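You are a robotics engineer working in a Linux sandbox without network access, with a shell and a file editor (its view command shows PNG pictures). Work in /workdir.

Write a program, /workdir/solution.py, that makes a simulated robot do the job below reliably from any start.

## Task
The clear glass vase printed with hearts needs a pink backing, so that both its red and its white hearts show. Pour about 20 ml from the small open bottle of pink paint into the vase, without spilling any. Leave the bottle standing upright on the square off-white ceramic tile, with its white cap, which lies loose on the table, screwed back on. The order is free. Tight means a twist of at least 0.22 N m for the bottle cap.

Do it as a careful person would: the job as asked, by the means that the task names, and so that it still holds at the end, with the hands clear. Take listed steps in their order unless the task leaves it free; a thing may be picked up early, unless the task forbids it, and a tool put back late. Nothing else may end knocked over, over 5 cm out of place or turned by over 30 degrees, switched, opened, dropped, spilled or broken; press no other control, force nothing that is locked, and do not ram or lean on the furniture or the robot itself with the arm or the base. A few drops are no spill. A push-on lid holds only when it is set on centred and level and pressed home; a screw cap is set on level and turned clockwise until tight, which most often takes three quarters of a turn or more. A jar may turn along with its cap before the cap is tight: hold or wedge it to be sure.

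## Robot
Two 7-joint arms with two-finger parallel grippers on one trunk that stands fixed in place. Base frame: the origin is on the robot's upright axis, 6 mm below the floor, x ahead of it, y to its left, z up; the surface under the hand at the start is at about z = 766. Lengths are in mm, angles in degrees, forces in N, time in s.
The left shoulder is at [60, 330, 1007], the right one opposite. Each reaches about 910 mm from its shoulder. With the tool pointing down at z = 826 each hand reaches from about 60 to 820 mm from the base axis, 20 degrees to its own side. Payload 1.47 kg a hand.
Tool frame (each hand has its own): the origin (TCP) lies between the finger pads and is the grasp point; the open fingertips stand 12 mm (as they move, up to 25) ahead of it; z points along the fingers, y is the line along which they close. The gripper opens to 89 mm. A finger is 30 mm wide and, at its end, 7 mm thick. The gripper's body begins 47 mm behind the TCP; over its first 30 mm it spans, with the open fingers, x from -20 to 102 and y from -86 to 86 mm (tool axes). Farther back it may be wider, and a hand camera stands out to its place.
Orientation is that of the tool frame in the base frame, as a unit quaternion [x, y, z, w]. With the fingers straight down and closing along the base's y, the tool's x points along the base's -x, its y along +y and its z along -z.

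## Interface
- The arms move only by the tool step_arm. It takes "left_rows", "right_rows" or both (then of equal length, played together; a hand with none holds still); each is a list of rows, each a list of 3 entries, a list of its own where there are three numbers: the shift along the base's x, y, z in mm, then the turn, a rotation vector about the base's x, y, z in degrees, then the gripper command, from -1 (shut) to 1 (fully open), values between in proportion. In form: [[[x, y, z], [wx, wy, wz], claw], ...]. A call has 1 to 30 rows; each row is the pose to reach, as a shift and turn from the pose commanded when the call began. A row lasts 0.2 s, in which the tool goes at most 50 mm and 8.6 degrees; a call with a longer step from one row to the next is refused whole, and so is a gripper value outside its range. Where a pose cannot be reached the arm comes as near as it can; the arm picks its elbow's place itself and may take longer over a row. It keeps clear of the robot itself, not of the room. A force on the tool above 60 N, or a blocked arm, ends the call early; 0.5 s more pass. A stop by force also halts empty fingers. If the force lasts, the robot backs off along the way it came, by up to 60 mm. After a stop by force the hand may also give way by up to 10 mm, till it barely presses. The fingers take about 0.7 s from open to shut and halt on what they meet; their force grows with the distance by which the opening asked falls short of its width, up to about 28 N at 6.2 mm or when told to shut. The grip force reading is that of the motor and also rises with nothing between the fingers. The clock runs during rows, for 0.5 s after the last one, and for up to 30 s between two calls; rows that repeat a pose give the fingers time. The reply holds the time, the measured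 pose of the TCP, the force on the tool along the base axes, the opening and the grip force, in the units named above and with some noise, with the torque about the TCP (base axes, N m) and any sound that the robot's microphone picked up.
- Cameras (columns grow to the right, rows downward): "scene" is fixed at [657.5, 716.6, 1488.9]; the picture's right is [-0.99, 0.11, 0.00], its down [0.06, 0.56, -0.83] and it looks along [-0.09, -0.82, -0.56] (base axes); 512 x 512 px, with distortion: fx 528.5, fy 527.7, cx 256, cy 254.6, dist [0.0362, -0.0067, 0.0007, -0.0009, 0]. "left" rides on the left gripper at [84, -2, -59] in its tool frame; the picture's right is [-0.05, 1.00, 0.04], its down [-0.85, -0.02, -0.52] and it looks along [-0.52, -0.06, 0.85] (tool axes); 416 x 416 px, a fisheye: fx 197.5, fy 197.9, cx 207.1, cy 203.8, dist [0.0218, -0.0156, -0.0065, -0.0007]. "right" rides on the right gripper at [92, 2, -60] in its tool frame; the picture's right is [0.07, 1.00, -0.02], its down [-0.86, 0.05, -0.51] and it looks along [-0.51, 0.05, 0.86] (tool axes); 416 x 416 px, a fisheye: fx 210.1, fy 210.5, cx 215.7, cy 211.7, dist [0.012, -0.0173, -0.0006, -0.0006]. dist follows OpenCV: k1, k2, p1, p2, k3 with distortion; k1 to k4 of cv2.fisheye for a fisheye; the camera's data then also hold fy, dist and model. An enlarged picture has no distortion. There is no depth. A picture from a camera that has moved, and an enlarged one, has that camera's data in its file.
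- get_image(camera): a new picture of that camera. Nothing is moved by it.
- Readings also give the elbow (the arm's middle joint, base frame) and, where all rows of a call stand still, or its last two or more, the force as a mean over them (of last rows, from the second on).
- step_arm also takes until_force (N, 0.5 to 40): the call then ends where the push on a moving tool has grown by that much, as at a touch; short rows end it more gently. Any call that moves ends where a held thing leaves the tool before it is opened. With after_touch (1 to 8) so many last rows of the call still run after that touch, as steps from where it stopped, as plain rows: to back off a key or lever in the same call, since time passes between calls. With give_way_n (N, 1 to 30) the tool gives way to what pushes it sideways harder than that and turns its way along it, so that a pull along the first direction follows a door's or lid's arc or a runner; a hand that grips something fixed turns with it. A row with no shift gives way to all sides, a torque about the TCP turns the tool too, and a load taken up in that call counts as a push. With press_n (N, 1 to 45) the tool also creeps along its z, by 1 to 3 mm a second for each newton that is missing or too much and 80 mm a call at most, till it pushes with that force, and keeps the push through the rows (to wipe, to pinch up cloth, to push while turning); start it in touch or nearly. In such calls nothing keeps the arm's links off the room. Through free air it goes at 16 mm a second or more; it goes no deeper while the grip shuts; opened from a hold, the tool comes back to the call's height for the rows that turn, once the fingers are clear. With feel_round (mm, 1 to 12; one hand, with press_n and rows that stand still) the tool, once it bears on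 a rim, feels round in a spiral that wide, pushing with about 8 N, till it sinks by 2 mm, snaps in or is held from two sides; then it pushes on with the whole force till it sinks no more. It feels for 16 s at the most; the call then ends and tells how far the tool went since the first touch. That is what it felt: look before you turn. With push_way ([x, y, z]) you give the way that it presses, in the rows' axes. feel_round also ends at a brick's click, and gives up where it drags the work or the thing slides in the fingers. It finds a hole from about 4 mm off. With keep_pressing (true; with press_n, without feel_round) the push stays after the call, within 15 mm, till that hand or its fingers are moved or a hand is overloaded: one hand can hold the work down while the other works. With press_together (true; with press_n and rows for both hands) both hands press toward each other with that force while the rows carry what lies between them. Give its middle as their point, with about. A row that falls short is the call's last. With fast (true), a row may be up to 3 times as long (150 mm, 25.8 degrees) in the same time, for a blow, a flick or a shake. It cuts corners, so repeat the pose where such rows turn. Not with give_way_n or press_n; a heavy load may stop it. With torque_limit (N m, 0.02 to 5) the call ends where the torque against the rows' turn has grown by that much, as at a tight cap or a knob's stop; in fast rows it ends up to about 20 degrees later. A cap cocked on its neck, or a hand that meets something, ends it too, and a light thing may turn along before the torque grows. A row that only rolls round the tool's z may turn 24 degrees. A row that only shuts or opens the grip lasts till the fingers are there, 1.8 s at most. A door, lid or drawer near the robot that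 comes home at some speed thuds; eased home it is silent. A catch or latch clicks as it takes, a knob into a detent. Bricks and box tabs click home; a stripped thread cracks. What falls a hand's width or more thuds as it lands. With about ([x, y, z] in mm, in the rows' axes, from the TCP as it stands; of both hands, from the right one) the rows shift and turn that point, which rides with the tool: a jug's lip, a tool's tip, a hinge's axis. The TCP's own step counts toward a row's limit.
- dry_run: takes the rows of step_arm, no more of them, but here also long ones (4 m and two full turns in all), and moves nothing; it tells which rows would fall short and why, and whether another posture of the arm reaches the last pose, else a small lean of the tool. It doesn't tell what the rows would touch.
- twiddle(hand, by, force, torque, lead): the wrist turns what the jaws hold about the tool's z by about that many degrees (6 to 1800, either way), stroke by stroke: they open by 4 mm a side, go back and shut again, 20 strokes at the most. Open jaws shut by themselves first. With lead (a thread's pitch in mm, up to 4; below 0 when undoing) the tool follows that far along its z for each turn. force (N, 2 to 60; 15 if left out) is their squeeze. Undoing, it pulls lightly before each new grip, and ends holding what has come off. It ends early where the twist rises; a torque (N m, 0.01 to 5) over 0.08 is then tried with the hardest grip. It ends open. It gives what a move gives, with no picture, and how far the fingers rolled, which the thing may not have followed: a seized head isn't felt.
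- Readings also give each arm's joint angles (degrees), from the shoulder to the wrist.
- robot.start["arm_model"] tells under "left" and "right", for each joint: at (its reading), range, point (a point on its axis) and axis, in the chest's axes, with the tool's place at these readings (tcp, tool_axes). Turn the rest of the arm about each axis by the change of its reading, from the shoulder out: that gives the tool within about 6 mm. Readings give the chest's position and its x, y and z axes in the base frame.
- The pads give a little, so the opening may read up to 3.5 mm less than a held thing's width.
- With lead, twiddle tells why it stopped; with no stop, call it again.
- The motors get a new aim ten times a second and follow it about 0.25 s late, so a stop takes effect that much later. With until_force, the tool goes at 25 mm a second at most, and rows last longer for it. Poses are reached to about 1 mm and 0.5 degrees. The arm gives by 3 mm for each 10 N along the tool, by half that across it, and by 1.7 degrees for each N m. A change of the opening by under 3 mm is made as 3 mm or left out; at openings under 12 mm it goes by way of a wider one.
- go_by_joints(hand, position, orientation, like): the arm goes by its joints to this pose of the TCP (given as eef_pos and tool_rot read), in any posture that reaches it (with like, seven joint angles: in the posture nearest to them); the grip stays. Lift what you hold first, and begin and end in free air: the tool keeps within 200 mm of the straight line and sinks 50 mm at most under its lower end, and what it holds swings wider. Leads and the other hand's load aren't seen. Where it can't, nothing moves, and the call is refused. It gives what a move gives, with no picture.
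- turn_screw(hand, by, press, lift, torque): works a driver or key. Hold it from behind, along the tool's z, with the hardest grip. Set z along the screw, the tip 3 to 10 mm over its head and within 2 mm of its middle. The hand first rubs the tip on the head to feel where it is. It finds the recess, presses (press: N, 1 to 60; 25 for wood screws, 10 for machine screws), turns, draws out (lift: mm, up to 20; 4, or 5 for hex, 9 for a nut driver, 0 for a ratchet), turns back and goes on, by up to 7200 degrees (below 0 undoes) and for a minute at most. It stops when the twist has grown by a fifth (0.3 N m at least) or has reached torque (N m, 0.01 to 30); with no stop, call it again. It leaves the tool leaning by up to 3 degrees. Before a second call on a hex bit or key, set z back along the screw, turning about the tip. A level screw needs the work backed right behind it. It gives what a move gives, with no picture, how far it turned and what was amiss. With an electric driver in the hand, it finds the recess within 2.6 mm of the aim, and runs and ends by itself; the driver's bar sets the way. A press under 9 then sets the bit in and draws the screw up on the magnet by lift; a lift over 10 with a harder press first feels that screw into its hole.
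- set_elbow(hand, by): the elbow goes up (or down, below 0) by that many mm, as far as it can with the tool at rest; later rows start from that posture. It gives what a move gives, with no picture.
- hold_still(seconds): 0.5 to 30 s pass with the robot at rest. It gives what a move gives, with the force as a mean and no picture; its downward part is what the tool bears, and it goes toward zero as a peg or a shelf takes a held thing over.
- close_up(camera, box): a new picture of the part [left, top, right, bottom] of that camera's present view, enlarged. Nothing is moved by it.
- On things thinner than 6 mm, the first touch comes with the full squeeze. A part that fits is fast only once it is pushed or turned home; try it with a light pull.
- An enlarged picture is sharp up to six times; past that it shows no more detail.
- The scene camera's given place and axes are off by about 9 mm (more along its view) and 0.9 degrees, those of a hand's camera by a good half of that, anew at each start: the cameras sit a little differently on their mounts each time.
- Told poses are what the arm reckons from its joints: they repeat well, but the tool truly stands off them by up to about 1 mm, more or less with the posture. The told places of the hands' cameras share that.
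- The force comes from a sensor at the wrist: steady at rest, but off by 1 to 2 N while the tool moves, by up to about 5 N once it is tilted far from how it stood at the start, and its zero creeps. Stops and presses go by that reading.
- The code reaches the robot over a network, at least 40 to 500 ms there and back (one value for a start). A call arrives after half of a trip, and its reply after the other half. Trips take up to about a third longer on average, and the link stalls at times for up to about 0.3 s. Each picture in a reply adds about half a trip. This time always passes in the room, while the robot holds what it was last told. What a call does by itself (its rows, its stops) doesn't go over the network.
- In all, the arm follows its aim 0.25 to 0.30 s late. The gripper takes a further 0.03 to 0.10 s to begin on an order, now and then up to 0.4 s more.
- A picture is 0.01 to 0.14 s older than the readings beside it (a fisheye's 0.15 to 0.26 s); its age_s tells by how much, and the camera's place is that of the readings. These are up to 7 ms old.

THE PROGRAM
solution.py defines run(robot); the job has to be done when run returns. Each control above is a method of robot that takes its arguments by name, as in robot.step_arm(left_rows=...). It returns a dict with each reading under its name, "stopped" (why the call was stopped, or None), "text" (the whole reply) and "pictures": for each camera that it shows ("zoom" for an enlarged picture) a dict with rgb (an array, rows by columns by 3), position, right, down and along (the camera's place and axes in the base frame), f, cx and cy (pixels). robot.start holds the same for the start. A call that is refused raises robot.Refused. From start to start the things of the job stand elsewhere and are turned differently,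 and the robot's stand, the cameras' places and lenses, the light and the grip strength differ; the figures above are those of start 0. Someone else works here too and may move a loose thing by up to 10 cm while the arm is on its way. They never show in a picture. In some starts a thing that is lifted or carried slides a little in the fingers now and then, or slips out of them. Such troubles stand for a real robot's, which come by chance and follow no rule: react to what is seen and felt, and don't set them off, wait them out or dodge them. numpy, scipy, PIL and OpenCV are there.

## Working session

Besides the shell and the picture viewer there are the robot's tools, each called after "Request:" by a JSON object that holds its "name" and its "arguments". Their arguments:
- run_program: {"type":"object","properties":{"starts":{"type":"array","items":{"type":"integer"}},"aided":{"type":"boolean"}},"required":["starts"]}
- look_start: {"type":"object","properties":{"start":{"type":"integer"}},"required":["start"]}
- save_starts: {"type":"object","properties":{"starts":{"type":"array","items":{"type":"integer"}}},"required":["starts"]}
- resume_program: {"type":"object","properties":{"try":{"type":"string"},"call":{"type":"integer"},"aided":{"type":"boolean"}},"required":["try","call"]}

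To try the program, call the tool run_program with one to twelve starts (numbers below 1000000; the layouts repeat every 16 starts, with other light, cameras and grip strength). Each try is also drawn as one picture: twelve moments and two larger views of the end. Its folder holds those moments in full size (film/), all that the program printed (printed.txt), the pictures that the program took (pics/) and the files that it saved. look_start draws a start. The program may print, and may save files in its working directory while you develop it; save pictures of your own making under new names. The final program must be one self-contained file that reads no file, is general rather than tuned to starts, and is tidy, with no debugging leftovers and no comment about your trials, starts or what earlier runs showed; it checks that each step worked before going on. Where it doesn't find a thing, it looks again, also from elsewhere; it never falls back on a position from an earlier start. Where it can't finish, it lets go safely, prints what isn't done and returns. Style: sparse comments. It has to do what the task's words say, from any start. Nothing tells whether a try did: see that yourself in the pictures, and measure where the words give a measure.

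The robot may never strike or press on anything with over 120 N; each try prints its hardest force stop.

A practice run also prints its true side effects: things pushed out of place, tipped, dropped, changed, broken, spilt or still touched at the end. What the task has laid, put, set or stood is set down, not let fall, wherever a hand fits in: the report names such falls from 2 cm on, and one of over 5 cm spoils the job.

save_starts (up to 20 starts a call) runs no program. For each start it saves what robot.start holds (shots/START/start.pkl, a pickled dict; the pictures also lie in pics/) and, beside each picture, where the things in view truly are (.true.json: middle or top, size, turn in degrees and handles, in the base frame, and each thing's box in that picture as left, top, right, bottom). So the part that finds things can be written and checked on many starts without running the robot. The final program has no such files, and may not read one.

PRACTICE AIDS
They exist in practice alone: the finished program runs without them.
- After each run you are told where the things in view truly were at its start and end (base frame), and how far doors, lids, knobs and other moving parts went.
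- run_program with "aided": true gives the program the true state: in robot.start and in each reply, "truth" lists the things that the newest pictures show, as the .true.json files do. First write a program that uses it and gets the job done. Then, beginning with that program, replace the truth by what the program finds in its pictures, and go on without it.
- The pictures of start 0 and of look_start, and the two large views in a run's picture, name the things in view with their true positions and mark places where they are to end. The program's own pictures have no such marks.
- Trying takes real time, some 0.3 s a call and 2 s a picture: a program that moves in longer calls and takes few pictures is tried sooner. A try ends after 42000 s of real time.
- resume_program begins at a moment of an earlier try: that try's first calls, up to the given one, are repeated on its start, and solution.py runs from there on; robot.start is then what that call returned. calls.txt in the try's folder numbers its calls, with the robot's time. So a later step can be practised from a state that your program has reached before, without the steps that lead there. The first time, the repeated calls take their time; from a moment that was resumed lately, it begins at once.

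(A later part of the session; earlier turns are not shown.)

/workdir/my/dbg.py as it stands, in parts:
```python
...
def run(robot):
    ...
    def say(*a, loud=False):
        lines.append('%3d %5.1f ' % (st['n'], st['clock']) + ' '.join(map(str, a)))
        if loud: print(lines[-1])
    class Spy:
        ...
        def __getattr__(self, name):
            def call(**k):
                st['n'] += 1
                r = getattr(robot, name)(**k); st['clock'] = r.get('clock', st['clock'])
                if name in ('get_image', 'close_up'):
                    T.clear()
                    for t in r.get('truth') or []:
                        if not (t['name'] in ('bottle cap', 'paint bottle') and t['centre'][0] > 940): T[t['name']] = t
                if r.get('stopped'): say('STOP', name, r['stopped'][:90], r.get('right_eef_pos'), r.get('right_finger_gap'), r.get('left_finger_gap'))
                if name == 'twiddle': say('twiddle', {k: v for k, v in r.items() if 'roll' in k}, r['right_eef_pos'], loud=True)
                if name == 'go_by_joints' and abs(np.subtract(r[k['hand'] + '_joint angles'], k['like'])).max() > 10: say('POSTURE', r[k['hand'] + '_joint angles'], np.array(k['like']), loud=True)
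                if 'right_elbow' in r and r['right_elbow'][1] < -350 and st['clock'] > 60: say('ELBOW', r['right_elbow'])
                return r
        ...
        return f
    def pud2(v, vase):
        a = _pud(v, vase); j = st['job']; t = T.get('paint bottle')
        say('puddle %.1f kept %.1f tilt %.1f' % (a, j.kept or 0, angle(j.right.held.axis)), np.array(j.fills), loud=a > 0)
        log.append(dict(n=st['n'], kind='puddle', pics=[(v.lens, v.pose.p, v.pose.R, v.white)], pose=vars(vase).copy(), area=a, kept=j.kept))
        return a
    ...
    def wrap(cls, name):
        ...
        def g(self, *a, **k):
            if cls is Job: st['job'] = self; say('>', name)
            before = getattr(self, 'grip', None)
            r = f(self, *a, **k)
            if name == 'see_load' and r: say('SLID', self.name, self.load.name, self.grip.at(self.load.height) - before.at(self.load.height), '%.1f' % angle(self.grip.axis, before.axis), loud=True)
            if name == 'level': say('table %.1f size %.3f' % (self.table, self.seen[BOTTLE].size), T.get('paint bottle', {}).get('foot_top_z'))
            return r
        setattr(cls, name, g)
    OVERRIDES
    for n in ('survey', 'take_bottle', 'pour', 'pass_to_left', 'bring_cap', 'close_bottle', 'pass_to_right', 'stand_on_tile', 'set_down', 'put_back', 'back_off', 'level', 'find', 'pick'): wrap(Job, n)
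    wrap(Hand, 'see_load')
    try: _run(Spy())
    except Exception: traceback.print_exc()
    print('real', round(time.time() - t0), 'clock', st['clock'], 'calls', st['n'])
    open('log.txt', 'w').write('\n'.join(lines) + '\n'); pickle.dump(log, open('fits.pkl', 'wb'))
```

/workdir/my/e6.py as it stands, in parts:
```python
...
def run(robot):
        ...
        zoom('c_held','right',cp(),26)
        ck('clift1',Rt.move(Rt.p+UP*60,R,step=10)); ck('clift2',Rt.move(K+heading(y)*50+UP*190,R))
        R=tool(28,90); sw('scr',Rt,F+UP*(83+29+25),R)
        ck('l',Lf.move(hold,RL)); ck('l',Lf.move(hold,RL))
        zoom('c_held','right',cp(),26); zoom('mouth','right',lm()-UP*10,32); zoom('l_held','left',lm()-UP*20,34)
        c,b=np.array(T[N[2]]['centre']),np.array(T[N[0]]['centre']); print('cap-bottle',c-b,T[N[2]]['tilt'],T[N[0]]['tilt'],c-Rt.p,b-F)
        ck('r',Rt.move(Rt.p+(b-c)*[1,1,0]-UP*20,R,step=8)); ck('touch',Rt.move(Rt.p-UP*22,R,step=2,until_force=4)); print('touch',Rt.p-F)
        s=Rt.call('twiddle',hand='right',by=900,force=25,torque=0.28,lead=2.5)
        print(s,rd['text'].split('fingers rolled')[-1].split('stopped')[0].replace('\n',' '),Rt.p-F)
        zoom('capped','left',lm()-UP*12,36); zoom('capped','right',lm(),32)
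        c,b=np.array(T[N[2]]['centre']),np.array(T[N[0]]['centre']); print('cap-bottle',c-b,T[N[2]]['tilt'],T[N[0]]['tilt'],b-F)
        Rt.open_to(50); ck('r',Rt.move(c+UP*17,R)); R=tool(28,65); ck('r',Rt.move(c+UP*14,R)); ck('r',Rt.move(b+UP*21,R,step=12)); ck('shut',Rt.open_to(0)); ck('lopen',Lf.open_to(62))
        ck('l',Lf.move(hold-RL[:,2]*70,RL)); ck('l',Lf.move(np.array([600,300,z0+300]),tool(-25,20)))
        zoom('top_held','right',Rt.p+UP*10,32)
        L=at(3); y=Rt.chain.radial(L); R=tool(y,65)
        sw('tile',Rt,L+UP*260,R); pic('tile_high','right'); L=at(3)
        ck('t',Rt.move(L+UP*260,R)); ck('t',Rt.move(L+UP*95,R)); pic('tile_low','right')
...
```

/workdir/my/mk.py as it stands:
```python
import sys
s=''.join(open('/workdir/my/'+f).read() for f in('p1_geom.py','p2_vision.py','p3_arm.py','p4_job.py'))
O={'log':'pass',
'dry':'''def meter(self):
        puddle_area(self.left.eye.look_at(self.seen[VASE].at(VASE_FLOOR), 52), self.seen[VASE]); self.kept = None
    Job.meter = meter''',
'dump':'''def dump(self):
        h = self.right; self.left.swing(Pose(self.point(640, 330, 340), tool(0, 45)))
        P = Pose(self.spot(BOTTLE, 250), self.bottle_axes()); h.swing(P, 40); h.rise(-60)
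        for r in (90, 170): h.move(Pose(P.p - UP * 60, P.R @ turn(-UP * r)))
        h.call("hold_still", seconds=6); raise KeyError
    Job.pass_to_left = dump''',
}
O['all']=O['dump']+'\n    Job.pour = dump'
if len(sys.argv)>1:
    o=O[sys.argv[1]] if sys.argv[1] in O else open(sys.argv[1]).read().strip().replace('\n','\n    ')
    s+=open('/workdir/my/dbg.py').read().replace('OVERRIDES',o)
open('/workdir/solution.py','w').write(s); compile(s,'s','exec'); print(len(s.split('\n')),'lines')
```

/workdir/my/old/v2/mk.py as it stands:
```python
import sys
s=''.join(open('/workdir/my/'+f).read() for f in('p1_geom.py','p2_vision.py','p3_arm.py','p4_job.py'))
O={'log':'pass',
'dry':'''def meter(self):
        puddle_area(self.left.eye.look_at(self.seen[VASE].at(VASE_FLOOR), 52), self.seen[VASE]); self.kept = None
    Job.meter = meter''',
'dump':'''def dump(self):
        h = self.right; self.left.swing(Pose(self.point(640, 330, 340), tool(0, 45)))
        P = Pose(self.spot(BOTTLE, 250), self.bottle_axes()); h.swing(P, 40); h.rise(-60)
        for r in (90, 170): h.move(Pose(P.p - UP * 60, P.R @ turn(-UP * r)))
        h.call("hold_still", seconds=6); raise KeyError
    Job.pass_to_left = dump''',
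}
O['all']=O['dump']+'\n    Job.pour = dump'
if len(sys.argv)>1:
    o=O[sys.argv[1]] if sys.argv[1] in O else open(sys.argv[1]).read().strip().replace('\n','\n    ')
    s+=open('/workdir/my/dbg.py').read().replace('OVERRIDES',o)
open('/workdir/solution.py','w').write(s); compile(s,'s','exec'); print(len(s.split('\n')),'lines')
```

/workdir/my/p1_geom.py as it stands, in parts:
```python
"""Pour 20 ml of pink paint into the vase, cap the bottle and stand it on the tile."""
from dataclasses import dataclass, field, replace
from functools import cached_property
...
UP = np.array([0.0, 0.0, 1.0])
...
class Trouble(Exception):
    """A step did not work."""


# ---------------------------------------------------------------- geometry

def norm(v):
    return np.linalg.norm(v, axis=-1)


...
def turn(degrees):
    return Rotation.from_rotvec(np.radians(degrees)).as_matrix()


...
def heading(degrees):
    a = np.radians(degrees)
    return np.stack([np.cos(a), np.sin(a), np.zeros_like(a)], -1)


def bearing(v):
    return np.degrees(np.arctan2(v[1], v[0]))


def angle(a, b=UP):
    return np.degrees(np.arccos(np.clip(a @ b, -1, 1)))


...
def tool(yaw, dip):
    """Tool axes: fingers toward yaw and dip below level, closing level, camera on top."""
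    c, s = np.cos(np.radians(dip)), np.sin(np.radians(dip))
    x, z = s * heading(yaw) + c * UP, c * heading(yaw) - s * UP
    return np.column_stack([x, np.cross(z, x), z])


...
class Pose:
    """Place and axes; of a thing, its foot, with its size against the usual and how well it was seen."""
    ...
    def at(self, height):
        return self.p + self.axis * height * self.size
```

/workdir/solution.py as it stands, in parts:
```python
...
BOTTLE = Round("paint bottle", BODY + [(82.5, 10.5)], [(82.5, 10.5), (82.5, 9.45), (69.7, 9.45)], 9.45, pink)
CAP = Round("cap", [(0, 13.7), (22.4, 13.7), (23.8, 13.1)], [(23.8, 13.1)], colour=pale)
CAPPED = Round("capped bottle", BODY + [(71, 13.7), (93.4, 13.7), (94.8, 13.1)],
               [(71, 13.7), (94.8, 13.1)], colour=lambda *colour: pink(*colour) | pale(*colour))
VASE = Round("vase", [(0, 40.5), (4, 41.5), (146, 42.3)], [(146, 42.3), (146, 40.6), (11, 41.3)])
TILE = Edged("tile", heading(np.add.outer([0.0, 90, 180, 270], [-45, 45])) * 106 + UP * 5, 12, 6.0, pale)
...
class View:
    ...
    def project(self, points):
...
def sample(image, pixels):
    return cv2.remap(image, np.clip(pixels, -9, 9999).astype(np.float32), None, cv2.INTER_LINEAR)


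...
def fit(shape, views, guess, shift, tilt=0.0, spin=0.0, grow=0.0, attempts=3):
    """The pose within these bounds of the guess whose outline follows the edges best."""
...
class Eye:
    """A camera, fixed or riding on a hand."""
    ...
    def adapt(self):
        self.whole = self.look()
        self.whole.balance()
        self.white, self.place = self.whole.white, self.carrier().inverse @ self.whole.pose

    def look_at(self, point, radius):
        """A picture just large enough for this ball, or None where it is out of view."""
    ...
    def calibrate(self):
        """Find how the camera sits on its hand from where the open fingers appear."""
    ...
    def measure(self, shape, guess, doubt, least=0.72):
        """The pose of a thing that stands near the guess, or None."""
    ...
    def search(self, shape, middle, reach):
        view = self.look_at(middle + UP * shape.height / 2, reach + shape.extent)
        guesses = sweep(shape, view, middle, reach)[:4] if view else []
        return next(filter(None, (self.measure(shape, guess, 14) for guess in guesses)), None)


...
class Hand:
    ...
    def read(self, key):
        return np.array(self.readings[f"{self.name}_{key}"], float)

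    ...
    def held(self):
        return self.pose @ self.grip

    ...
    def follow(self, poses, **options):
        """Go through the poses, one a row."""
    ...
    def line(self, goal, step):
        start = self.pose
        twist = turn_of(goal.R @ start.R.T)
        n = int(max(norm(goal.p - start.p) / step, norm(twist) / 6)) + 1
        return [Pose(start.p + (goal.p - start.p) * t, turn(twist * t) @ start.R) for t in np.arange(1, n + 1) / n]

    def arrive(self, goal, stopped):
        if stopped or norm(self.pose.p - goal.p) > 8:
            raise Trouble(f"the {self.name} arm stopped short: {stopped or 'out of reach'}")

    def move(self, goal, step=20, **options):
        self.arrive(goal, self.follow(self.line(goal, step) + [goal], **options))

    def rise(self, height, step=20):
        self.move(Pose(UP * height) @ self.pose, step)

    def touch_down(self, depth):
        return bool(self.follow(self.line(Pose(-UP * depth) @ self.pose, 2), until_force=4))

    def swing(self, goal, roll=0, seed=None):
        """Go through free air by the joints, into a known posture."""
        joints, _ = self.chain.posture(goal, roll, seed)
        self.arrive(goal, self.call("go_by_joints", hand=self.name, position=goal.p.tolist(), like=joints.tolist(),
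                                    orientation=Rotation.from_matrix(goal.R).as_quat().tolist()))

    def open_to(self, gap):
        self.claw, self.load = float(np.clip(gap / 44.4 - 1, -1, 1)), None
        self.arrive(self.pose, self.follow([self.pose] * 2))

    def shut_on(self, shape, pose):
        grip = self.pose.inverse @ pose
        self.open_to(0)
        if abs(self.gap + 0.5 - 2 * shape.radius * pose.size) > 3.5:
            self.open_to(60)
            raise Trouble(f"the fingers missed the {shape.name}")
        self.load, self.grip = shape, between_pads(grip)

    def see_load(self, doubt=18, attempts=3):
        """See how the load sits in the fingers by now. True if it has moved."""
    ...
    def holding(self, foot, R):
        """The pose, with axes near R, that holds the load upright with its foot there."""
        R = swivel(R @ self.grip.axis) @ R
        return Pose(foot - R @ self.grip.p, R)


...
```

View /workdir/my/a.png

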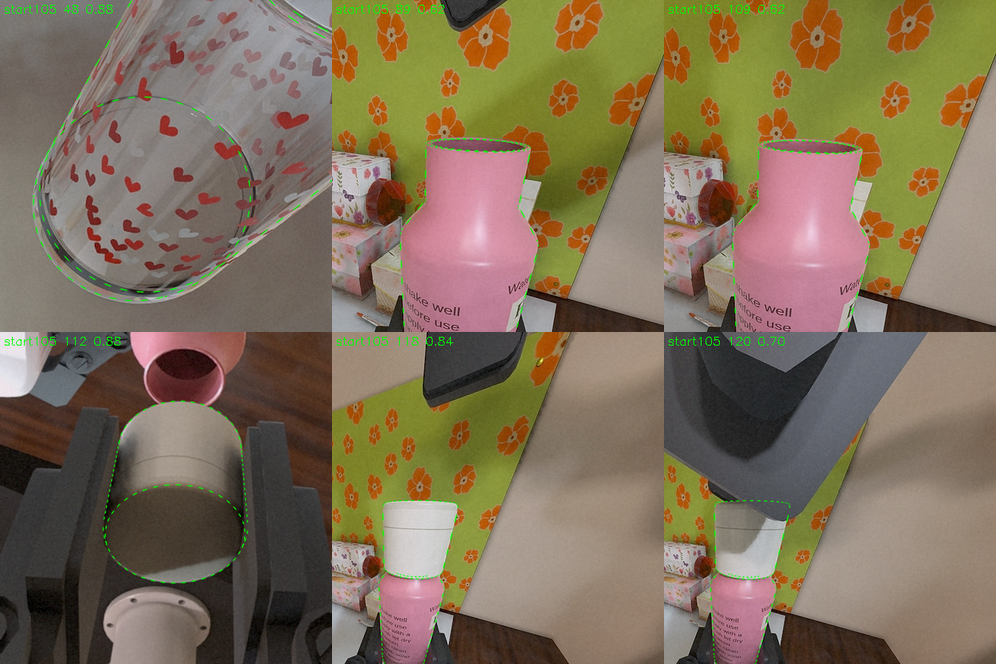

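```bash
cd /workdir/my && cat > p4_job.py <<'E'


# ---------------------------------------------------------------- paint

AMOUNT = 20.0          # ml
PUDDLE_DEPTH = 0.52    # cm, while the paint spreads freely
LIP_DEPTH = 5.0        # mm that the paint stands over the lip as it stops running
VASE_FLOOR = 14.0
FLOOR_GRID = np.moveaxis(np.mgrid[-55:55:0.5, -55:55:0.5, :1][..., 0], 0, -1)


def paint_kept(tilt):
    """The ml that stay in the bottle at this tilt."""
    h, x = np.mgrid[1.75:BOTTLE.height:0.5, -16:16:0.2]
    r = np.interp(h, BOTTLE.h[1:-1], BOTTLE.r[1:-1]) - 1.05
    c, s = np.cos(np.radians(tilt)), np.sin(np.radians(tilt))
    level = max(height * c for height, _ in BOTTLE.rings) - BOTTLE.bore * s + LIP_DEPTH
    return 2 * np.sqrt(np.maximum(r * r - x * x, 0))[h * c - x * s < level].sum() * 0.5 * 0.2 / 1000


TILTS = np.arange(112.0, 40, -2)
KEPT = np.array([paint_kept(tilt) for tilt in TILTS])


def disc(size):
    return cv2.getStructuringElement(cv2.MORPH_ELLIPSE, (size, size))


def puddle_area(bare, now):
    """The square cm that have turned pink between two colour maps of the vase's floor."""
    paint = (now[0] > cv2.dilate(bare[0], disc(3)) + 0.2) & (now[1] > -0.05) & (norm(FLOOR_GRID) < 43)
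    paint = cv2.morphologyEx(np.uint8(paint), cv2.MORPH_OPEN, disc(3))
    paint = cv2.morphologyEx(cv2.morphologyEx(paint, cv2.MORPH_CLOSE, disc(21)), cv2.MORPH_OPEN, disc(15))
    blots, _ = cv2.findContours(paint, cv2.RETR_EXTERNAL, cv2.CHAIN_APPROX_SIMPLE)
    return max((cv2.contourArea(cv2.convexHull(blot)) for blot in blots), default=0) * 0.05 ** 2


# ---------------------------------------------------------------- the job

BOTTLE_GRIP = 52.0
GRIPPER_CORNERS = np.array([(x, side * y, z) for x in (-15, 15) for side in (-1, 1)
                            for y, z in ((27, 24), (30, -15), (65, -47))], float)
GRIPPER_DISCS = np.array([(x, side * y, r) for side in (-1, 1) for x, y, r in (
    (15, 36, 14), (-15, 42, 14), (-45, 56, 22), (-90, 0, 55), (-150, 0, 50), (-210, 0, 55))], float)
PARKED_JOINTS = [-45, 90, 85, 140, 0, -45, -90]
LEFT_YAW, RIGHT_YAW = -62, 28


class Job:
    def __init__(self, robot):
        readings = dict(robot.start)
        self.left, self.right = Hand(robot, "left", readings), Hand(robot, "right", readings)
        self.scene = Eye(robot, "scene")
        self.table, self.seen = 762.0, {}
        self.bottle, self.bottle_size, self.sightings = BOTTLE, 1.0, []
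        self.roll, self.kept, self.fills, self.bare_floor = 0.0, 48.0, [], None

    def point(self, x, y, height=0.0):
        return np.array([x, y, self.table + height])

    def spot(self, shape, height=0.0):
        return self.point(*self.seen[shape].p[:2], height)

    def outward(self, hand, p, dip, yaw=0.0):
        return Pose(p, tool(hand.chain.radial(p) + yaw, dip))

    def left_aside(self):
        self.left.swing(Pose(self.point(640, 330, 340), tool(0, 45)))

    # ------------------------------------------------------------ finding

    def survey(self):
        self.scene.adapt()
        for shape in (BOTTLE, VASE, CAP, TILE):
            self.spy(shape, [self.scene])
        for hand, y in ((self.left, 160), (self.right, -120)):
            hand.open_to(89)
            for x in (700, 770, 630):
                hand.swing(self.outward(hand, self.point(x, y, 340), 45))
                if hand.eye.calibrate():
                    break
            else:
                raise Trouble(f"the {hand.name} camera does not show its fingers")

    def spy(self, shape, eyes):
        """Look where the thing was last seen, then round that place, then all over the table."""
        def looks():
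            if shape in self.seen:
                last = replace(self.seen[shape], p=self.spot(shape))
                for eye in eyes:
                    yield eye.measure(shape, last, 35) or eye.search(shape, last.p, 135)
            for eye in eyes:
                yield eye.search(shape, self.point(680, -60), 330)

        pose = next(filter(None, looks()), None)
        if pose:
            self.seen[shape] = pose
        return pose

    def find(self, shape, hand):
        """Find a thing with any camera; if need be the free hand looks from elsewhere."""
        other, side = (self.left, -1) if hand is self.right else (self.right, 1)
        if self.spy(shape, [hand.eye, other.eye, self.scene]):
            return
        for x, y, dip in ((720, 190, 45), (560, 220, 45), (540, 160, 90)):
            hand.swing(self.outward(hand, self.point(x, side * y + 50, 340), dip))
            if self.spy(shape, [hand.eye, self.scene]):
                return
        raise Hopeless(f"the {shape.name} is not found standing")

    def confirm(self, shape, eye, doubt, least=0.72):
        pose = eye.measure(shape, replace(self.seen[shape], p=self.spot(shape)), doubt, least)
        if pose is None:
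            raise Trouble(f"the {shape.name} is not where it was")
        self.seen[shape] = pose

    def watch(self, shape, distance):
        """Bring the left camera to one side of a thing that the right hand works at."""
        back = -heading(self.right.chain.radial(self.spot(shape)) - 78)
        p = self.spot(shape, 215) + back * distance
        while norm((p - self.left.chain.shoulder)[:2]) > 820:
            p = p + back * 10
        self.left.swing(self.outward(self.left, p, 50, -15))

    def level(self):
        """The table's height and the bottle's size, from how large it first looks from three heights."""
        eye, seen = (self.right.pose @ self.right.eye.place).p, self.seen[self.bottle]
        if len(self.sightings) < 3:
            self.sightings.append((1, (eye[2] - self.table) / seen.size, eye[2]))
            rows = np.array([*self.sightings, (0, 150, 150)])
            self.table, self.bottle_size = np.linalg.lstsq(rows[:, :2], rows[:, 2], rcond=None)[0]
        self.seen[self.bottle] = Pose(eye + (seen.p - eye) * self.bottle_size / seen.size, size=self.bottle_size)

    # ------------------------------------------------------------ taking and setting down

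    def pick(self, shape, R, offset, roll=0):
        """Come down on a thing by stages, looking at each, then take and lift it."""
        hand = self.right
        hand.open_to(66)
        hand.swing(Pose(self.spot(shape, 170) + offset, R), roll)
        for height, doubt in ((70, 35), (0, 12), (None, 6)):
            self.confirm(shape, hand.eye, doubt)
            if shape is self.bottle:
                self.level()
            if height is not None:
                goal = self.spot(shape, height) + offset
                hand.move(Pose(np.r_[goal[:2], hand.pose.p[2]], R))
                hand.move(Pose(goal, R), 10, until_force=6)
        hand.shut_on(shape, self.seen[shape])
        hand.rise(60, 5)
        hand.see_load()
        hand.rise(140, 15)
        hand.see_load()

    def bottle_axes(self):
        """Tool axes for taking the bottle with room between the gripper and the vase."""
        foot = self.spot(self.bottle)
        radial, vase = self.right.chain.radial(foot), self.seen.get(VASE, Pose()).p - foot

        def merit(yaw):
            room = norm(GRIPPER_DISCS[:, :2] - (vase @ turn(UP * (radial + yaw)))[:2]) - GRIPPER_DISCS[:, 2]
            return min(room.min() - VASE.radius, 18) - 0.1 * abs(yaw + 12)

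        return tool(radial + max(range(-40, 32, 4), key=merit), 30)

    def take_bottle(self):
        self.find(self.bottle, self.right)
        self.left_aside()
        R = self.bottle_axes()
        toward_tips = np.clip(self.vase_distance() - 880, 3, 12)
        self.pick(self.bottle, R, UP * BOTTLE_GRIP - heading(bearing(R[:, 2])) * toward_tips, 40)

    def set_down(self, foot):
        """Lower the right hand's load, which is over this place, till it stands, and let go."""
        hand, shape = self.right, self.right.load
        for height in (70, 25):
            hand.move(hand.holding(foot + UP * height, hand.pose.R), 12)
            hand.see_load()
        hand.move(hand.holding(foot + UP * 20, hand.pose.R))
        if not hand.touch_down(34):
            raise Trouble(f"the {shape.name} met nothing to stand on")
        self.seen[shape] = Pose(hand.held.p, size=hand.grip.size)
        hand.open_to(60)
        hand.rise(70, 10)
        hand.rise(110)

    def put_back(self):
        hand, foot = self.right, self.spot(self.right.load)
        dip = angle(hand.grip.axis) - 90
        yaw = hand.chain.radial(foot) if hand.load is CAP else bearing(self.bottle_axes()[:, 2])
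        hand.swing(hand.holding(foot + UP * 200, tool(yaw, dip)), 40 * (dip < 45))
        self.set_down(foot)

    # ------------------------------------------------------------ from hand to hand

    def meeting_place(self):
        return self.point(575, -60, 200)

    def parking_pose(self):
        return Pose(self.point(600, 130, 230), tool(-45, 0))

    def offer(self):
        """The left hand holds the bottle upright at the meeting place."""
        for _ in range(3):
            self.left.move(self.left.holding(self.meeting_place(), tool(LEFT_YAW, 0)))
            if not self.left.see_load():
                return
        raise Trouble("the bottle keeps sliding in the left hand")

    def pass_to_left(self):
        left, right, R = self.left, self.right, tool(LEFT_YAW, 0)
        left.swing(self.parking_pose(), seed=PARKED_JOINTS)
        left.open_to(62)
        right.swing(right.holding(self.meeting_place(), tool(RIGHT_YAW, 30)))
        for short in (80, 4):
            if right.see_load():
                right.move(right.holding(self.meeting_place(), tool(RIGHT_YAW, 30)), 8)
            left.move(Pose(right.held.at(9) - R[:, 2] * short, R), 15)
        left.shut_on(self.bottle, right.held)
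        right.open_to(58)
        right.rise(75)
        left.see_load()

    def pass_to_right(self):
        left, right, R = self.left, self.right, tool(RIGHT_YAW, 65)
        right.open_to(58)
        above = Pose(self.meeting_place() + UP * 140, R)
        (right.move if norm(right.pose.p - above.p) < 60 else right.swing)(above)
        self.offer()
        right.move(Pose(left.held.at(62), R), 12, until_force=8)
        right.shut_on(self.bottle, left.held)
        left.open_to(62)
        self.withdraw_left()

    def withdraw_left(self):
        self.left.move(self.left.pose @ Pose(-UP * 70))
        self.left.move(Pose(self.point(600, 300, 300), tool(-25, 20)))
        self.left.open_to(89)

    def bottle_into(self, hand):
        """Get the bottle into this hand, from wherever it is."""
        if self.right.load is CAP:
            self.put_back()
        if hand.load:
            return
        if hand is self.left:
            self.bottle_into(self.right)
            self.pass_to_left()
        elif self.left.load:
            self.pass_to_right()
        else:
            self.take_bottle()

    # ------------------------------------------------------------ pouring

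    def vase_distance(self):
        return norm((self.seen.get(VASE, Pose()).p - self.right.chain.shoulder)[:2])

    def pouring_axes(self, roll):
        dip = np.interp(self.vase_distance(), [860, 885], [30, 15])
        return tool(self.right.chain.radial(self.spot(VASE)) - 12, dip) @ turn(-UP * roll)

    def pouring_pose(self, roll):
        """The hand rolled this far, the bottle's mouth over the vase and all clear of the rim."""
        grip, vase, R = self.right.grip, self.seen[VASE], self.pouring_axes(roll)
        mouth = grip.at(BOTTLE.height)
        short = max(self.vase_distance() - 900 - mouth[2], 0)
        if short > 26:
            raise Trouble("the vase is out of reach")
        lowest = min((GRIPPER_CORNERS @ R[2]).min(), grip.p @ R[2] - BOTTLE.radius)
        p = vase.p - heading(self.right.chain.radial(vase.p)) * short - R @ mouth
        return Pose(np.r_[p[:2], vase.at(VASE.height)[2] + np.interp(roll, [0, 65], [35, 12]) - lowest], R)

    def tilt_to(self, tilt):
        hand, rolls = self.right, np.arange(0, 151.0, 3)
        roll = np.interp(tilt, [angle(self.pouring_axes(r) @ hand.grip.axis) for r in rolls], rolls)
        poses = [self.pouring_pose(r) for r in np.linspace(self.roll, roll, int(abs(roll - self.roll) / 4) + 2)]
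        self.roll = roll
        hand.arrive(poses[-1], hand.follow(hand.line(poses[1], 10) + poses[2:]))

    def check_pouring_grip(self):
        if self.right.see_load(10, 1) and self.right.grip.at(BOTTLE.height)[0] < 19:
            raise Trouble("the bottle has slid too far to pour past the fingers")

    def vase_floor(self):
        middle = self.seen[VASE].at(VASE_FLOOR)
        view = self.left.eye.look_at(middle, 52)
        return [sample(plane, view.project(middle + FLOOR_GRID)) for plane in view.colour]

    def pour(self):
        hand = self.right
        if hand.load:
            self.left_aside()
            self.put_back()
        self.find(VASE, hand)
        self.take_bottle()
        for _ in range(4):
            expected = self.spot(VASE)
            hand.swing(self.pouring_pose(0), 40)
            self.watch(VASE, 230)
            self.find(VASE, self.left)
            if norm(self.spot(VASE) - expected) < 25:
                break
            self.left_aside()
        self.confirm(VASE, self.left.eye, 25)
        hand.see_load()
        try:
            for tilt in (0, 25, 50):
                self.tilt_to(tilt)
                self.check_pouring_grip()
            self.confirm(VASE, self.left.eye, 8)
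            self.meter()
        finally:
            if hand.load:
                self.tilt_to(min(angle(hand.held.axis), 50))
                hand.call("hold_still", seconds=2)
                self.tilt_to(0)
            self.roll = 0.0

    def meter(self):
        """Tilt by steps. The growing puddle tells how full the bottle was, and so how far to go."""
        if not self.fills:
            self.bare_floor = self.vase_floor()
        while True:
            goal = max(np.mean(self.fills or 0) - AMOUNT, KEPT[1])
            if self.kept < goal + 0.4:
                break
            self.kept = max(self.kept - 4, goal)
            self.tilt_to(np.interp(self.kept, KEPT * self.bottle_size ** 3, TILTS))
            self.right.call("hold_still", seconds=2.5)
            area = puddle_area(self.bare_floor, self.vase_floor())
            if 5 < area < 34:
                self.fills.append(self.kept + area * PUDDLE_DEPTH)
            self.check_pouring_grip()
        if np.mean(self.fills or 0) - self.kept < 0.85 * AMOUNT:
            raise Hopeless("too little paint has come out of the bottle")

    # ------------------------------------------------------------ capping

    def bring_cap(self):
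        right = self.right
        self.left.move(self.parking_pose())
        if CAP in self.seen:
            right.swing(self.outward(right, self.spot(CAP, 230) + heading(20.0) * 50, 90))
        self.find(CAP, right)
        self.pick(CAP, tool(right.chain.radial(self.spot(CAP)), 90), UP * 29)
        right.swing(Pose(self.meeting_place() + UP * 150, tool(RIGHT_YAW, 90)))

    def cap_over(self, point):
        right, R = self.right, tool(RIGHT_YAW, 90)
        right.see_load()
        if norm(right.grip.at(12)[:2]) > 4 or angle(right.grip.axis, -UP) > 5 or right.grip.p[2] > 40:
            raise Trouble("the cap has slid in the fingers")
        right.move(Pose(point - R @ right.grip.p, R), 8)

    def seat_cap(self):
        """Lower the cap on the neck. True if it has sunk past the rim onto the thread."""
        right = self.right
        self.offer()
        bottle = self.left.held
        self.cap_over(bottle.at(BOTTLE.height + 30))
        view = right.eye.look_at([bottle.at(20), bottle.at(BOTTLE.height)], 24)
        seen = fit(BOTTLE, [view], bottle, [4, 4, 0])
        mouth = (seen if seen.match > 0.6 else bottle).at(BOTTLE.height)
        self.cap_over(mouth + UP * 6)
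        if not right.touch_down(24):
            return False
        if right.held.p[2] > mouth[2] - 5:
            right.follow([right.pose] * 5, press_n=6, feel_round=4)
        return right.held.p[2] < mouth[2] - 5

    def screw_cap(self):
        right, turned = self.right, 0
        right.load = None
        for _ in range(2):
            stopped = right.call("twiddle", hand="right", by=900, force=25, torque=0.28, lead=2.5)
            turned += abs(right.readings["fingers rolled"])
            if stopped:
                break
        if "torque" not in stopped:
            raise Trouble("the cap does not come tight")

    def close_bottle(self):
        left, right = self.left, self.right
        self.bottle_into(left)
        self.bring_cap()
        for _ in range(3):
            if self.seat_cap():
                break
            right.rise(40, 8)
        else:
            raise Trouble("the cap does not go onto the neck")
        self.screw_cap()
        right.open_to(50)
        right.rise(45)
        self.seen[CAPPED] = self.seen[BOTTLE]
        self.bottle = left.load = CAPPED
        left.see_load()

    # ------------------------------------------------------------ standing it on the tile

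    def stand_on_tile(self):
        left, right = self.left, self.right
        self.bottle_into(right)
        if TILE in self.seen:
            self.watch(TILE, 280)
        self.find(TILE, left)
        R = tool(right.chain.radial(self.spot(TILE)), 65)
        right.swing(right.holding(self.spot(TILE, 200), R))
        for height in (200, 110, 76):
            right.see_load()
            right.move(right.holding(self.spot(TILE, height), R))
            self.confirm(TILE, left.eye, 20, 0.6)
        self.set_down(self.spot(TILE, TILE.height))
        self.confirm(TILE, left.eye, 20, 0.6)
        if not any(eye.measure(self.bottle, self.seen[self.bottle], 15, 0.65) for eye in (right.eye, left.eye)):
            raise Trouble("the bottle is not seen upright on the tile")

    def empty_hands(self):
        if self.left.load:
            self.bottle_into(self.right)
        if self.right.load:
            self.left_aside()
            self.put_back()

    # ------------------------------------------------------------ running

    def back_off(self):
        left, right = self.left, self.right
        if not right.load:
            right.open_to(60)
        if not left.load and norm(left.pose.p - self.meeting_place()) < 100:
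            left.open_to(62)
            self.withdraw_left()
        clear = self.meeting_place()[2] + 150 if left.load else self.table + 225
        right.rise(max(clear - right.pose.p[2], 0), 12)

    def persist(self, step):
        for attempt in range(5):
            try:
                if attempt:
                    self.back_off()
                step()
                return True
            except Trouble as trouble:
                print(f"Trouble: {trouble}.")
                if isinstance(trouble, Hopeless):
                    break
        with suppress(Trouble):
            self.back_off()
        return False


def run(robot):
    job = Job(robot)
    steps = {"the paint is not poured in full": job.pour, "the cap is not screwed on": job.close_bottle,
             "the bottle does not stand on the tile": job.stand_on_tile}
    ready = job.persist(job.survey)
    undone = [failure for failure, step in steps.items() if not (ready and job.persist(step))]
    if not job.persist(job.empty_hands):
        undone.append("a hand still holds its load, for want of a safe place")
    print("Not done: " + "; ".join(undone) + "." if undone else "Done.")
E
python - <<'E'
def sub(f,a,b,n=1):
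    s=open(f).read(); assert s.count(a)>=1,(f,a); open(f,'w').write(s.replace(a,b) if n==0 else s.replace(a,b,n))
import os; os.chdir('/workdir/my')
sub('p1_geom.py','from dataclasses','from contextlib import suppress\nfrom dataclasses')
sub('p1_geom.py','''    """A step did not work."""
''','''    """A step did not work."""


class Hopeless(Trouble):
    """A step did not work, and trying it again would not help."""
''')
sub('dbg.py','''    def pud2(v, vase):
        a = _pud(v, vase); j = st['job']; t = T.get('paint bottle')''','''    def pud2(bare, now):
        a = _pud(bare, now); j = st['job']; t = T.get('paint bottle'); v = j.left.eye.view(st['pic']); vase = j.seen[VASE]''')
sub('dbg.py',"area=a, kept=j.kept))","area=a, kept=j.kept, bare=bare, now=now, tilt=angle(j.right.held.axis), clock=st['clock']))")
sub('dbg.py',"                    T.clear()\n","                    T.clear(); st['pic'] = list(r['pictures'].values())[0]\n")
sub('dbg.py',"'find', 'pick')","'find', 'pick', 'seat_cap', 'screw_cap', 'offer')")
sub('dbg.py',"self.seen[BOTTLE].size)","self.bottle_size)")
sub('dbg.py',"r = getattr(robot, name)(**k); st","r = getattr(robot, name)(**k); k.get('feel_round') and say('FEEL', r.get('the right tool went since the first touch'), loud=True); st")
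sub('mk.py',"puddle_area(self.left.eye.look_at(self.seen[VASE].at(VASE_FLOOR), 52), self.seen[VASE]); self.kept = None","b = self.vase_floor(); self.tilt_to(56); puddle_area(b, self.vase_floor())")
sub('mk.py',"O['all']=O['dump']+'\\n    Job.pour = dump'","O['all']=O['dump']+'\\n    Job.pour = lambda self: (self.find(VASE, self.right), self.take_bottle(), dump(self))'")
E
cat > ed.py <<'E'
import os; os.chdir('/workdir/my')
def sub(f,a,b,n=1):
    s=open(f).read(); assert s.count(a)>=1,(f,a); open(f,'w').write(s.replace(a,b) if n==0 else s.replace(a,b,n))
E
python mk.py dry && cd .. && python -c "
import solution as s; print(s.TILTS[:14], s.KEPT[:14].round(1))"
```

```text
1021 lines
[112. 110. 108. 106. 104. 102. 100.  98.  96.  94.  92.  90.  88.  86.] [ 3.8  4.   4.2  4.6  5.1  5.7  6.7  8.2  9.9 12.  14.1 16.3 19.8 23.3]
```

Request:
{"name": "run_program", "arguments": {"starts": [35,103,104,100], "aided": true}}

```text
start 35: the program ran to its end; ended at 262 s after 128 calls; force stops 0; side effects: none; picture: runs/015_start35/film.png
truly, at the start (base frame, mm): paint bottle middle [625.0, -165.0, 797.0], turned 160.0 degrees; heart print vase middle [805.0, -98.0, 829.0], turned 82.0 degrees; ceramic tile middle [598.0, 48.0, 759.0], turned 115.0 degrees; string art plaque middle [629.0, -394.0, 916.0], turned 175.0 degrees; bottle cap middle [484.0, -169.0, 768.0], turned -88.0 degrees; butterfly box lid middle [655.0, -424.0, 842.0], turned to -0.0 degrees (shut 0.0, open 115.0); butterfly box flap middle [652.0, -350.0, 812.0], turned to -0.0 degrees (shut 0.0, open 95.0)
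truly, at the end (base frame, mm): paint bottle middle [602.0, 47.0, 803.0], turned 161.0 degrees; heart print vase middle [805.0, -98.0, 829.0], turned 82.0 degrees; ceramic tile middle [599.0, 48.0, 759.0], turned 115.0 degrees; bottle cap middle [602.0, 47.0, 845.0], turned 178.0 degrees; gem bowl middle [753.0, 147.0, 795.0], turned -140.0 degrees; teaspoon middle [665.0, 262.0, 763.0], turned 1.0 degrees; white paper strip middle [388.0, 519.0, 756.0], its own corners [[336.0, 661.0, 756.0], [315.0, 387.0, 756.0], [439.0, 377.0, 756.0], [461.0, 651.0, 756.0]], 100% lying open; white paper sheet middle [682.0, 401.0, 756.0], its own corners [[538.0, 503.0, 756.0], [547.0, 287.0, 756.0], [826.0, 299.0, 756.0], [816.0, 515.0, 756.0]], 100% lying open; LED tea light middle [902.0, 112.0, 773.0], turned -121.0 degrees; LED tea light middle [914.0, 190.0, 773.0], turned -134.0 degrees; butterfly box flap middle [652.0, -350.0, 812.0], turned to -0.0 degrees (shut 0.0, open 95.0); paint brush middle [695.0, -317.0, 760.0], turned 0.0 degrees; sponge middle [570.0, 603.0, 772.0]
truly, parts that move: butterfly box lid turns from 0 (shut) to 115 (open) degrees: -0 at the start, -0 to -0 on the way, -0 at the end; butterfly box flap turns from 0 (shut) to 95 (open) degrees: -0 at the start, -0 to -0 on the way, -0 at the end; bead case lid turns from 0 (shut) to 130 (open) degrees: -0 at the start, -0 to -0 on the way, -0 at the end; rose print box flap turns from 0 (shut) to 95 (open) degrees: 0 at the start, 0 to 0 on the way, 0 at the end
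 92 200.2 twiddle {'fingers rolled': 459.0} [575.9, -58.6, 1055.3]
 95 203.3 SLID left capped bottle [-0.4  0.  -3.9] 0.5
Done.
real 469 clock 260.9 calls 128

start 103: the program ran to its end; ended at 241 s after 126 calls; force stops 0; side effects: none; picture: runs/015_start103/film.png
truly, at the start (base frame, mm): paint bottle middle [575.0, -222.0, 796.0], turned 20.0 degrees; heart print vase middle [681.0, -49.0, 827.0], turned 14.0 degrees; ceramic tile middle [512.0, 51.0, 758.0], turned 9.0 degrees; string art plaque middle [605.0, -394.0, 912.0], turned -177.0 degrees
truly, at the end (base frame, mm): paint bottle middle [575.0, -221.0, 796.0], turned 14.0 degrees; heart print vase middle [681.0, -49.0, 827.0], turned 14.0 degrees; ceramic tile middle [512.0, 51.0, 758.0], turned 9.0 degrees; bottle cap middle [575.0, -221.0, 838.0], turned 114.0 degrees; string art plaque middle [605.0, -394.0, 912.0], turned -177.0 degrees; butterfly box flap middle [622.0, -346.0, 811.0], turned to -0.0 degrees (shut 0.0, open 95.0); butterfly box lid middle [635.0, -419.0, 840.0], turned to -0.0 degrees (shut 0.0, open 115.0); paint brush middle [680.0, -294.0, 759.0], turned 12.0 degrees; butterfly box middle [634.0, -418.0, 797.0], turned -170.0 degrees; round bead case middle [808.0, -447.0, 896.0], turned -88.0 degrees; teaspoon middle [615.0, 268.0, 762.0], turned -7.0 degrees; white paper sheet middle [641.0, 406.0, 755.0], its own corners [[493.0, 502.0, 755.0], [511.0, 287.0, 755.0], [789.0, 310.0, 755.0], [771.0, 526.0, 755.0]], 100% lying open; bead case lid middle [808.0, -472.0, 916.0], turned to -0.0 degrees (shut 0.0, open 130.0); gem bowl middle [741.0, 171.0, 794.0], turned -122.0 degrees; paint dish middle [861.0, 322.0, 768.0], turned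 -102.0 degrees; wild flower box lid middle [921.0, -441.0, 934.0], turned -178.0 degrees
truly, parts that move: butterfly box flap turns from 0 (shut) to 95 (open) degrees: -0 at the start, -0 to -0 on the way, -0 at the end; butterfly box lid turns from 0 (shut) to 115 (open) degrees: -0 at the start, -0 to -0 on the way, -0 at the end; bead case lid turns from 0 (shut) to 130 (open) degrees: -0 at the start, -0 to -0 on the way, -0 at the end; rose print box flap turns from 0 (shut) to 95 (open) degrees: 0 at the start, 0 to 0 on the way, 0 at the end
 92 186.8 twiddle {'fingers rolled': 457.0} [574.3, -57.9, 1048.0]
 95 189.7 SLID left capped bottle [-1.8  0.  -3.9] 0.8
Trouble: a move of the left arm was refused: it found no way there; nothing moved.
Trouble: a move of the left arm was refused: it found no way there; nothing moved.
Trouble: a move of the left arm was refused: it found no way there; nothing moved.
Trouble: a move of the left arm was refused: it found no way there; nothing moved.
Trouble: a move of the left arm was refused: it found no way there; nothing moved.
Not done: the bottle does not stand on the tile.
real 459 clock 241.0 calls 126

start 104: the program ran to its end; ended at 292 s after 149 calls; force stops 0; side effects: none; picture: runs/015_start104/film.png
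truly, at the start (base frame, mm): paint bottle middle [689.0, -251.0, 797.0], turned 70.0 degrees; heart print vase middle [851.0, -256.0, 829.0], turned -118.0 degrees; ceramic tile middle [608.0, -9.0, 759.0], turned -126.0 degrees; string art plaque middle [625.0, -486.0, 918.0], turned 167.0 degrees; easel strut middle [616.0, -526.0, 893.0], turned to 45.2 degrees (shut 0.0, open 45.0); butterfly box lid middle [647.0, -519.0, 842.0], turned to -0.0 degrees (shut 0.0, open 115.0); butterfly box flap middle [654.0, -445.0, 812.0], turned to -0.0 degrees (shut 0.0, open 95.0)
truly, at the end (base frame, mm): paint bottle middle [614.0, -15.0, 803.0], turned 85.0 degrees; heart print vase middle [851.0, -256.0, 829.0], turned -118.0 degrees; ceramic tile middle [608.0, -9.0, 759.0], turned -126.0 degrees; bottle cap middle [614.0, -15.0, 845.0], turned 155.0 degrees; teaspoon middle [720.0, 178.0, 763.0], turned -4.0 degrees; gem bowl middle [854.0, 83.0, 795.0], turned -54.0 degrees; white paper strip middle [469.0, 461.0, 756.0], its own corners [[431.0, 607.0, 756.0], [383.0, 337.0, 756.0], [506.0, 315.0, 756.0], [554.0, 586.0, 756.0]], 100% lying open; white paper sheet middle [750.0, 316.0, 756.0], its own corners [[616.0, 431.0, 756.0], [605.0, 215.0, 756.0], [883.0, 200.0, 756.0], [895.0, 416.0, 756.0]], 100% lying open; LED tea light middle [963.0, 13.0, 773.0], turned -95.0 degrees
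truly, parts that move: easel strut turns from 0 (shut) to 45 (open) degrees: 45.2 at the start, 45.2 to 45.2 on the way, 45.2 at the end; butterfly box lid turns from 0 (shut) to 115 (open) degrees: -0 at the start, -0 to -0 on the way, -0 at the end; butterfly box flap turns from 0 (shut) to 95 (open) degrees: -0 at the start, -0 to -0 on the way, -0 at the end; bead case lid turns from 0 (shut) to 130 (open) degrees: -0 at the start, -0 to -0 on the way, -0 at the end; rose print box flap turns from 0 (shut) to 95 (open) degrees: 0 at the start, 0 to 0 on the way, 0 at the end; rose print box lid turns from 0 (shut) to 115 (open) degrees: -0 at the start, -0 to -0 on the way, -0 at the end
 34  52.6 SLID right paint bottle [-16.4  -0.    6.6] 2.7
 36  56.8 SLID right paint bottle [-7.  -0.   4.6] 3.8
 80 134.1 SLID right cap [ 0.1 -0.  17.6] 0.1
Trouble: the cap slipped out of the right hand.
100 170.6 SLID right cap [-1.4  0.   2. ] 0.9
112 190.0 FEEL [-0.6, 1.6, -7.1]
113 234.3 twiddle {'fingers rolled': 457.0} [573.6, -60.3, 1049.2]
116 237.3 SLID left capped bottle [ 1.3 -0.  -2.2] 0.4
Done.
real 558 clock 291.4 calls 149

start 100: the program ran to its end; ended at 292 s after 155 calls; force stops 0; side effects: none; picture: runs/015_start100/film.png
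truly, at the start (base frame, mm): paint bottle middle [794.0, -160.0, 795.0], turned -93.0 degrees; heart print vase middle [903.0, -166.0, 826.0], turned 160.0 degrees; ceramic tile middle [549.0, 164.0, 757.0], turned 7.0 degrees; bottle cap middle [487.0, -102.0, 766.0], turned -56.0 degrees; string art plaque middle [663.0, -343.0, 915.0], turned 177.0 degrees
truly, at the end (base frame, mm): paint bottle middle [548.0, 163.0, 801.0], turned -77.0 degrees; heart print vase middle [903.0, -166.0, 826.0], turned 160.0 degrees; ceramic tile middle [549.0, 165.0, 757.0], turned 7.0 degrees; bottle cap middle [548.0, 163.0, 843.0], turned -143.0 degrees; gem bowl middle [753.0, 217.0, 793.0], turned -58.0 degrees; teaspoon middle [643.0, 326.0, 761.0], turned 1.0 degrees; white paper strip middle [366.0, 572.0, 754.0], its own corners [[307.0, 711.0, 754.0], [299.0, 436.0, 754.0], [424.0, 432.0, 754.0], [432.0, 707.0, 754.0]], 100% lying open; white paper sheet middle [665.0, 468.0, 754.0], its own corners [[516.0, 563.0, 754.0], [536.0, 348.0, 754.0], [814.0, 373.0, 754.0], [794.0, 588.0, 754.0]], 100% lying open; sponge middle [593.0, 641.0, 770.0]
truly, parts that move: butterfly box flap turns from 0 (shut) to 95 (open) degrees: -0 at the start, -0 to -0 on the way, -0 at the end; butterfly box lid turns from 0 (shut) to 115 (open) degrees: -0 at the start, -0 to -0 on the way, -0 at the end; bead case lid turns from 0 (shut) to 130 (open) degrees: -0 at the start, -0 to -0 on the way, -0 at the end; rose print box flap turns from 0 (shut) to 95 (open) degrees: 0 at the start, 0 to 0 on the way, 0 at the end; rose print box lid turns from 0 (shut) to 115 (open) degrees: -0 at the start, -0 to -0 on the way, -0 at the end
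Trouble: the right arm stopped short: stopped in row 10 (right hand): the held thing left the tool; the commanded pose is now the measured one.
 38  56.5 SLID right paint bottle [-18.1  -0.    5.8] 15.4
 40  59.1 SLID right paint bottle [-13.3  -0.   13. ] 15.5
118 191.5 FEEL [-2.3, 1.8, -7.1]
119 236.4 twiddle {'fingers rolled': 456.0} [573.5, -57.5, 1049.6]
122 239.2 SLID left capped bottle [-1.4 -0.  -4.3] 0.8
Done.
real 589 clock 291.2 calls 155
```

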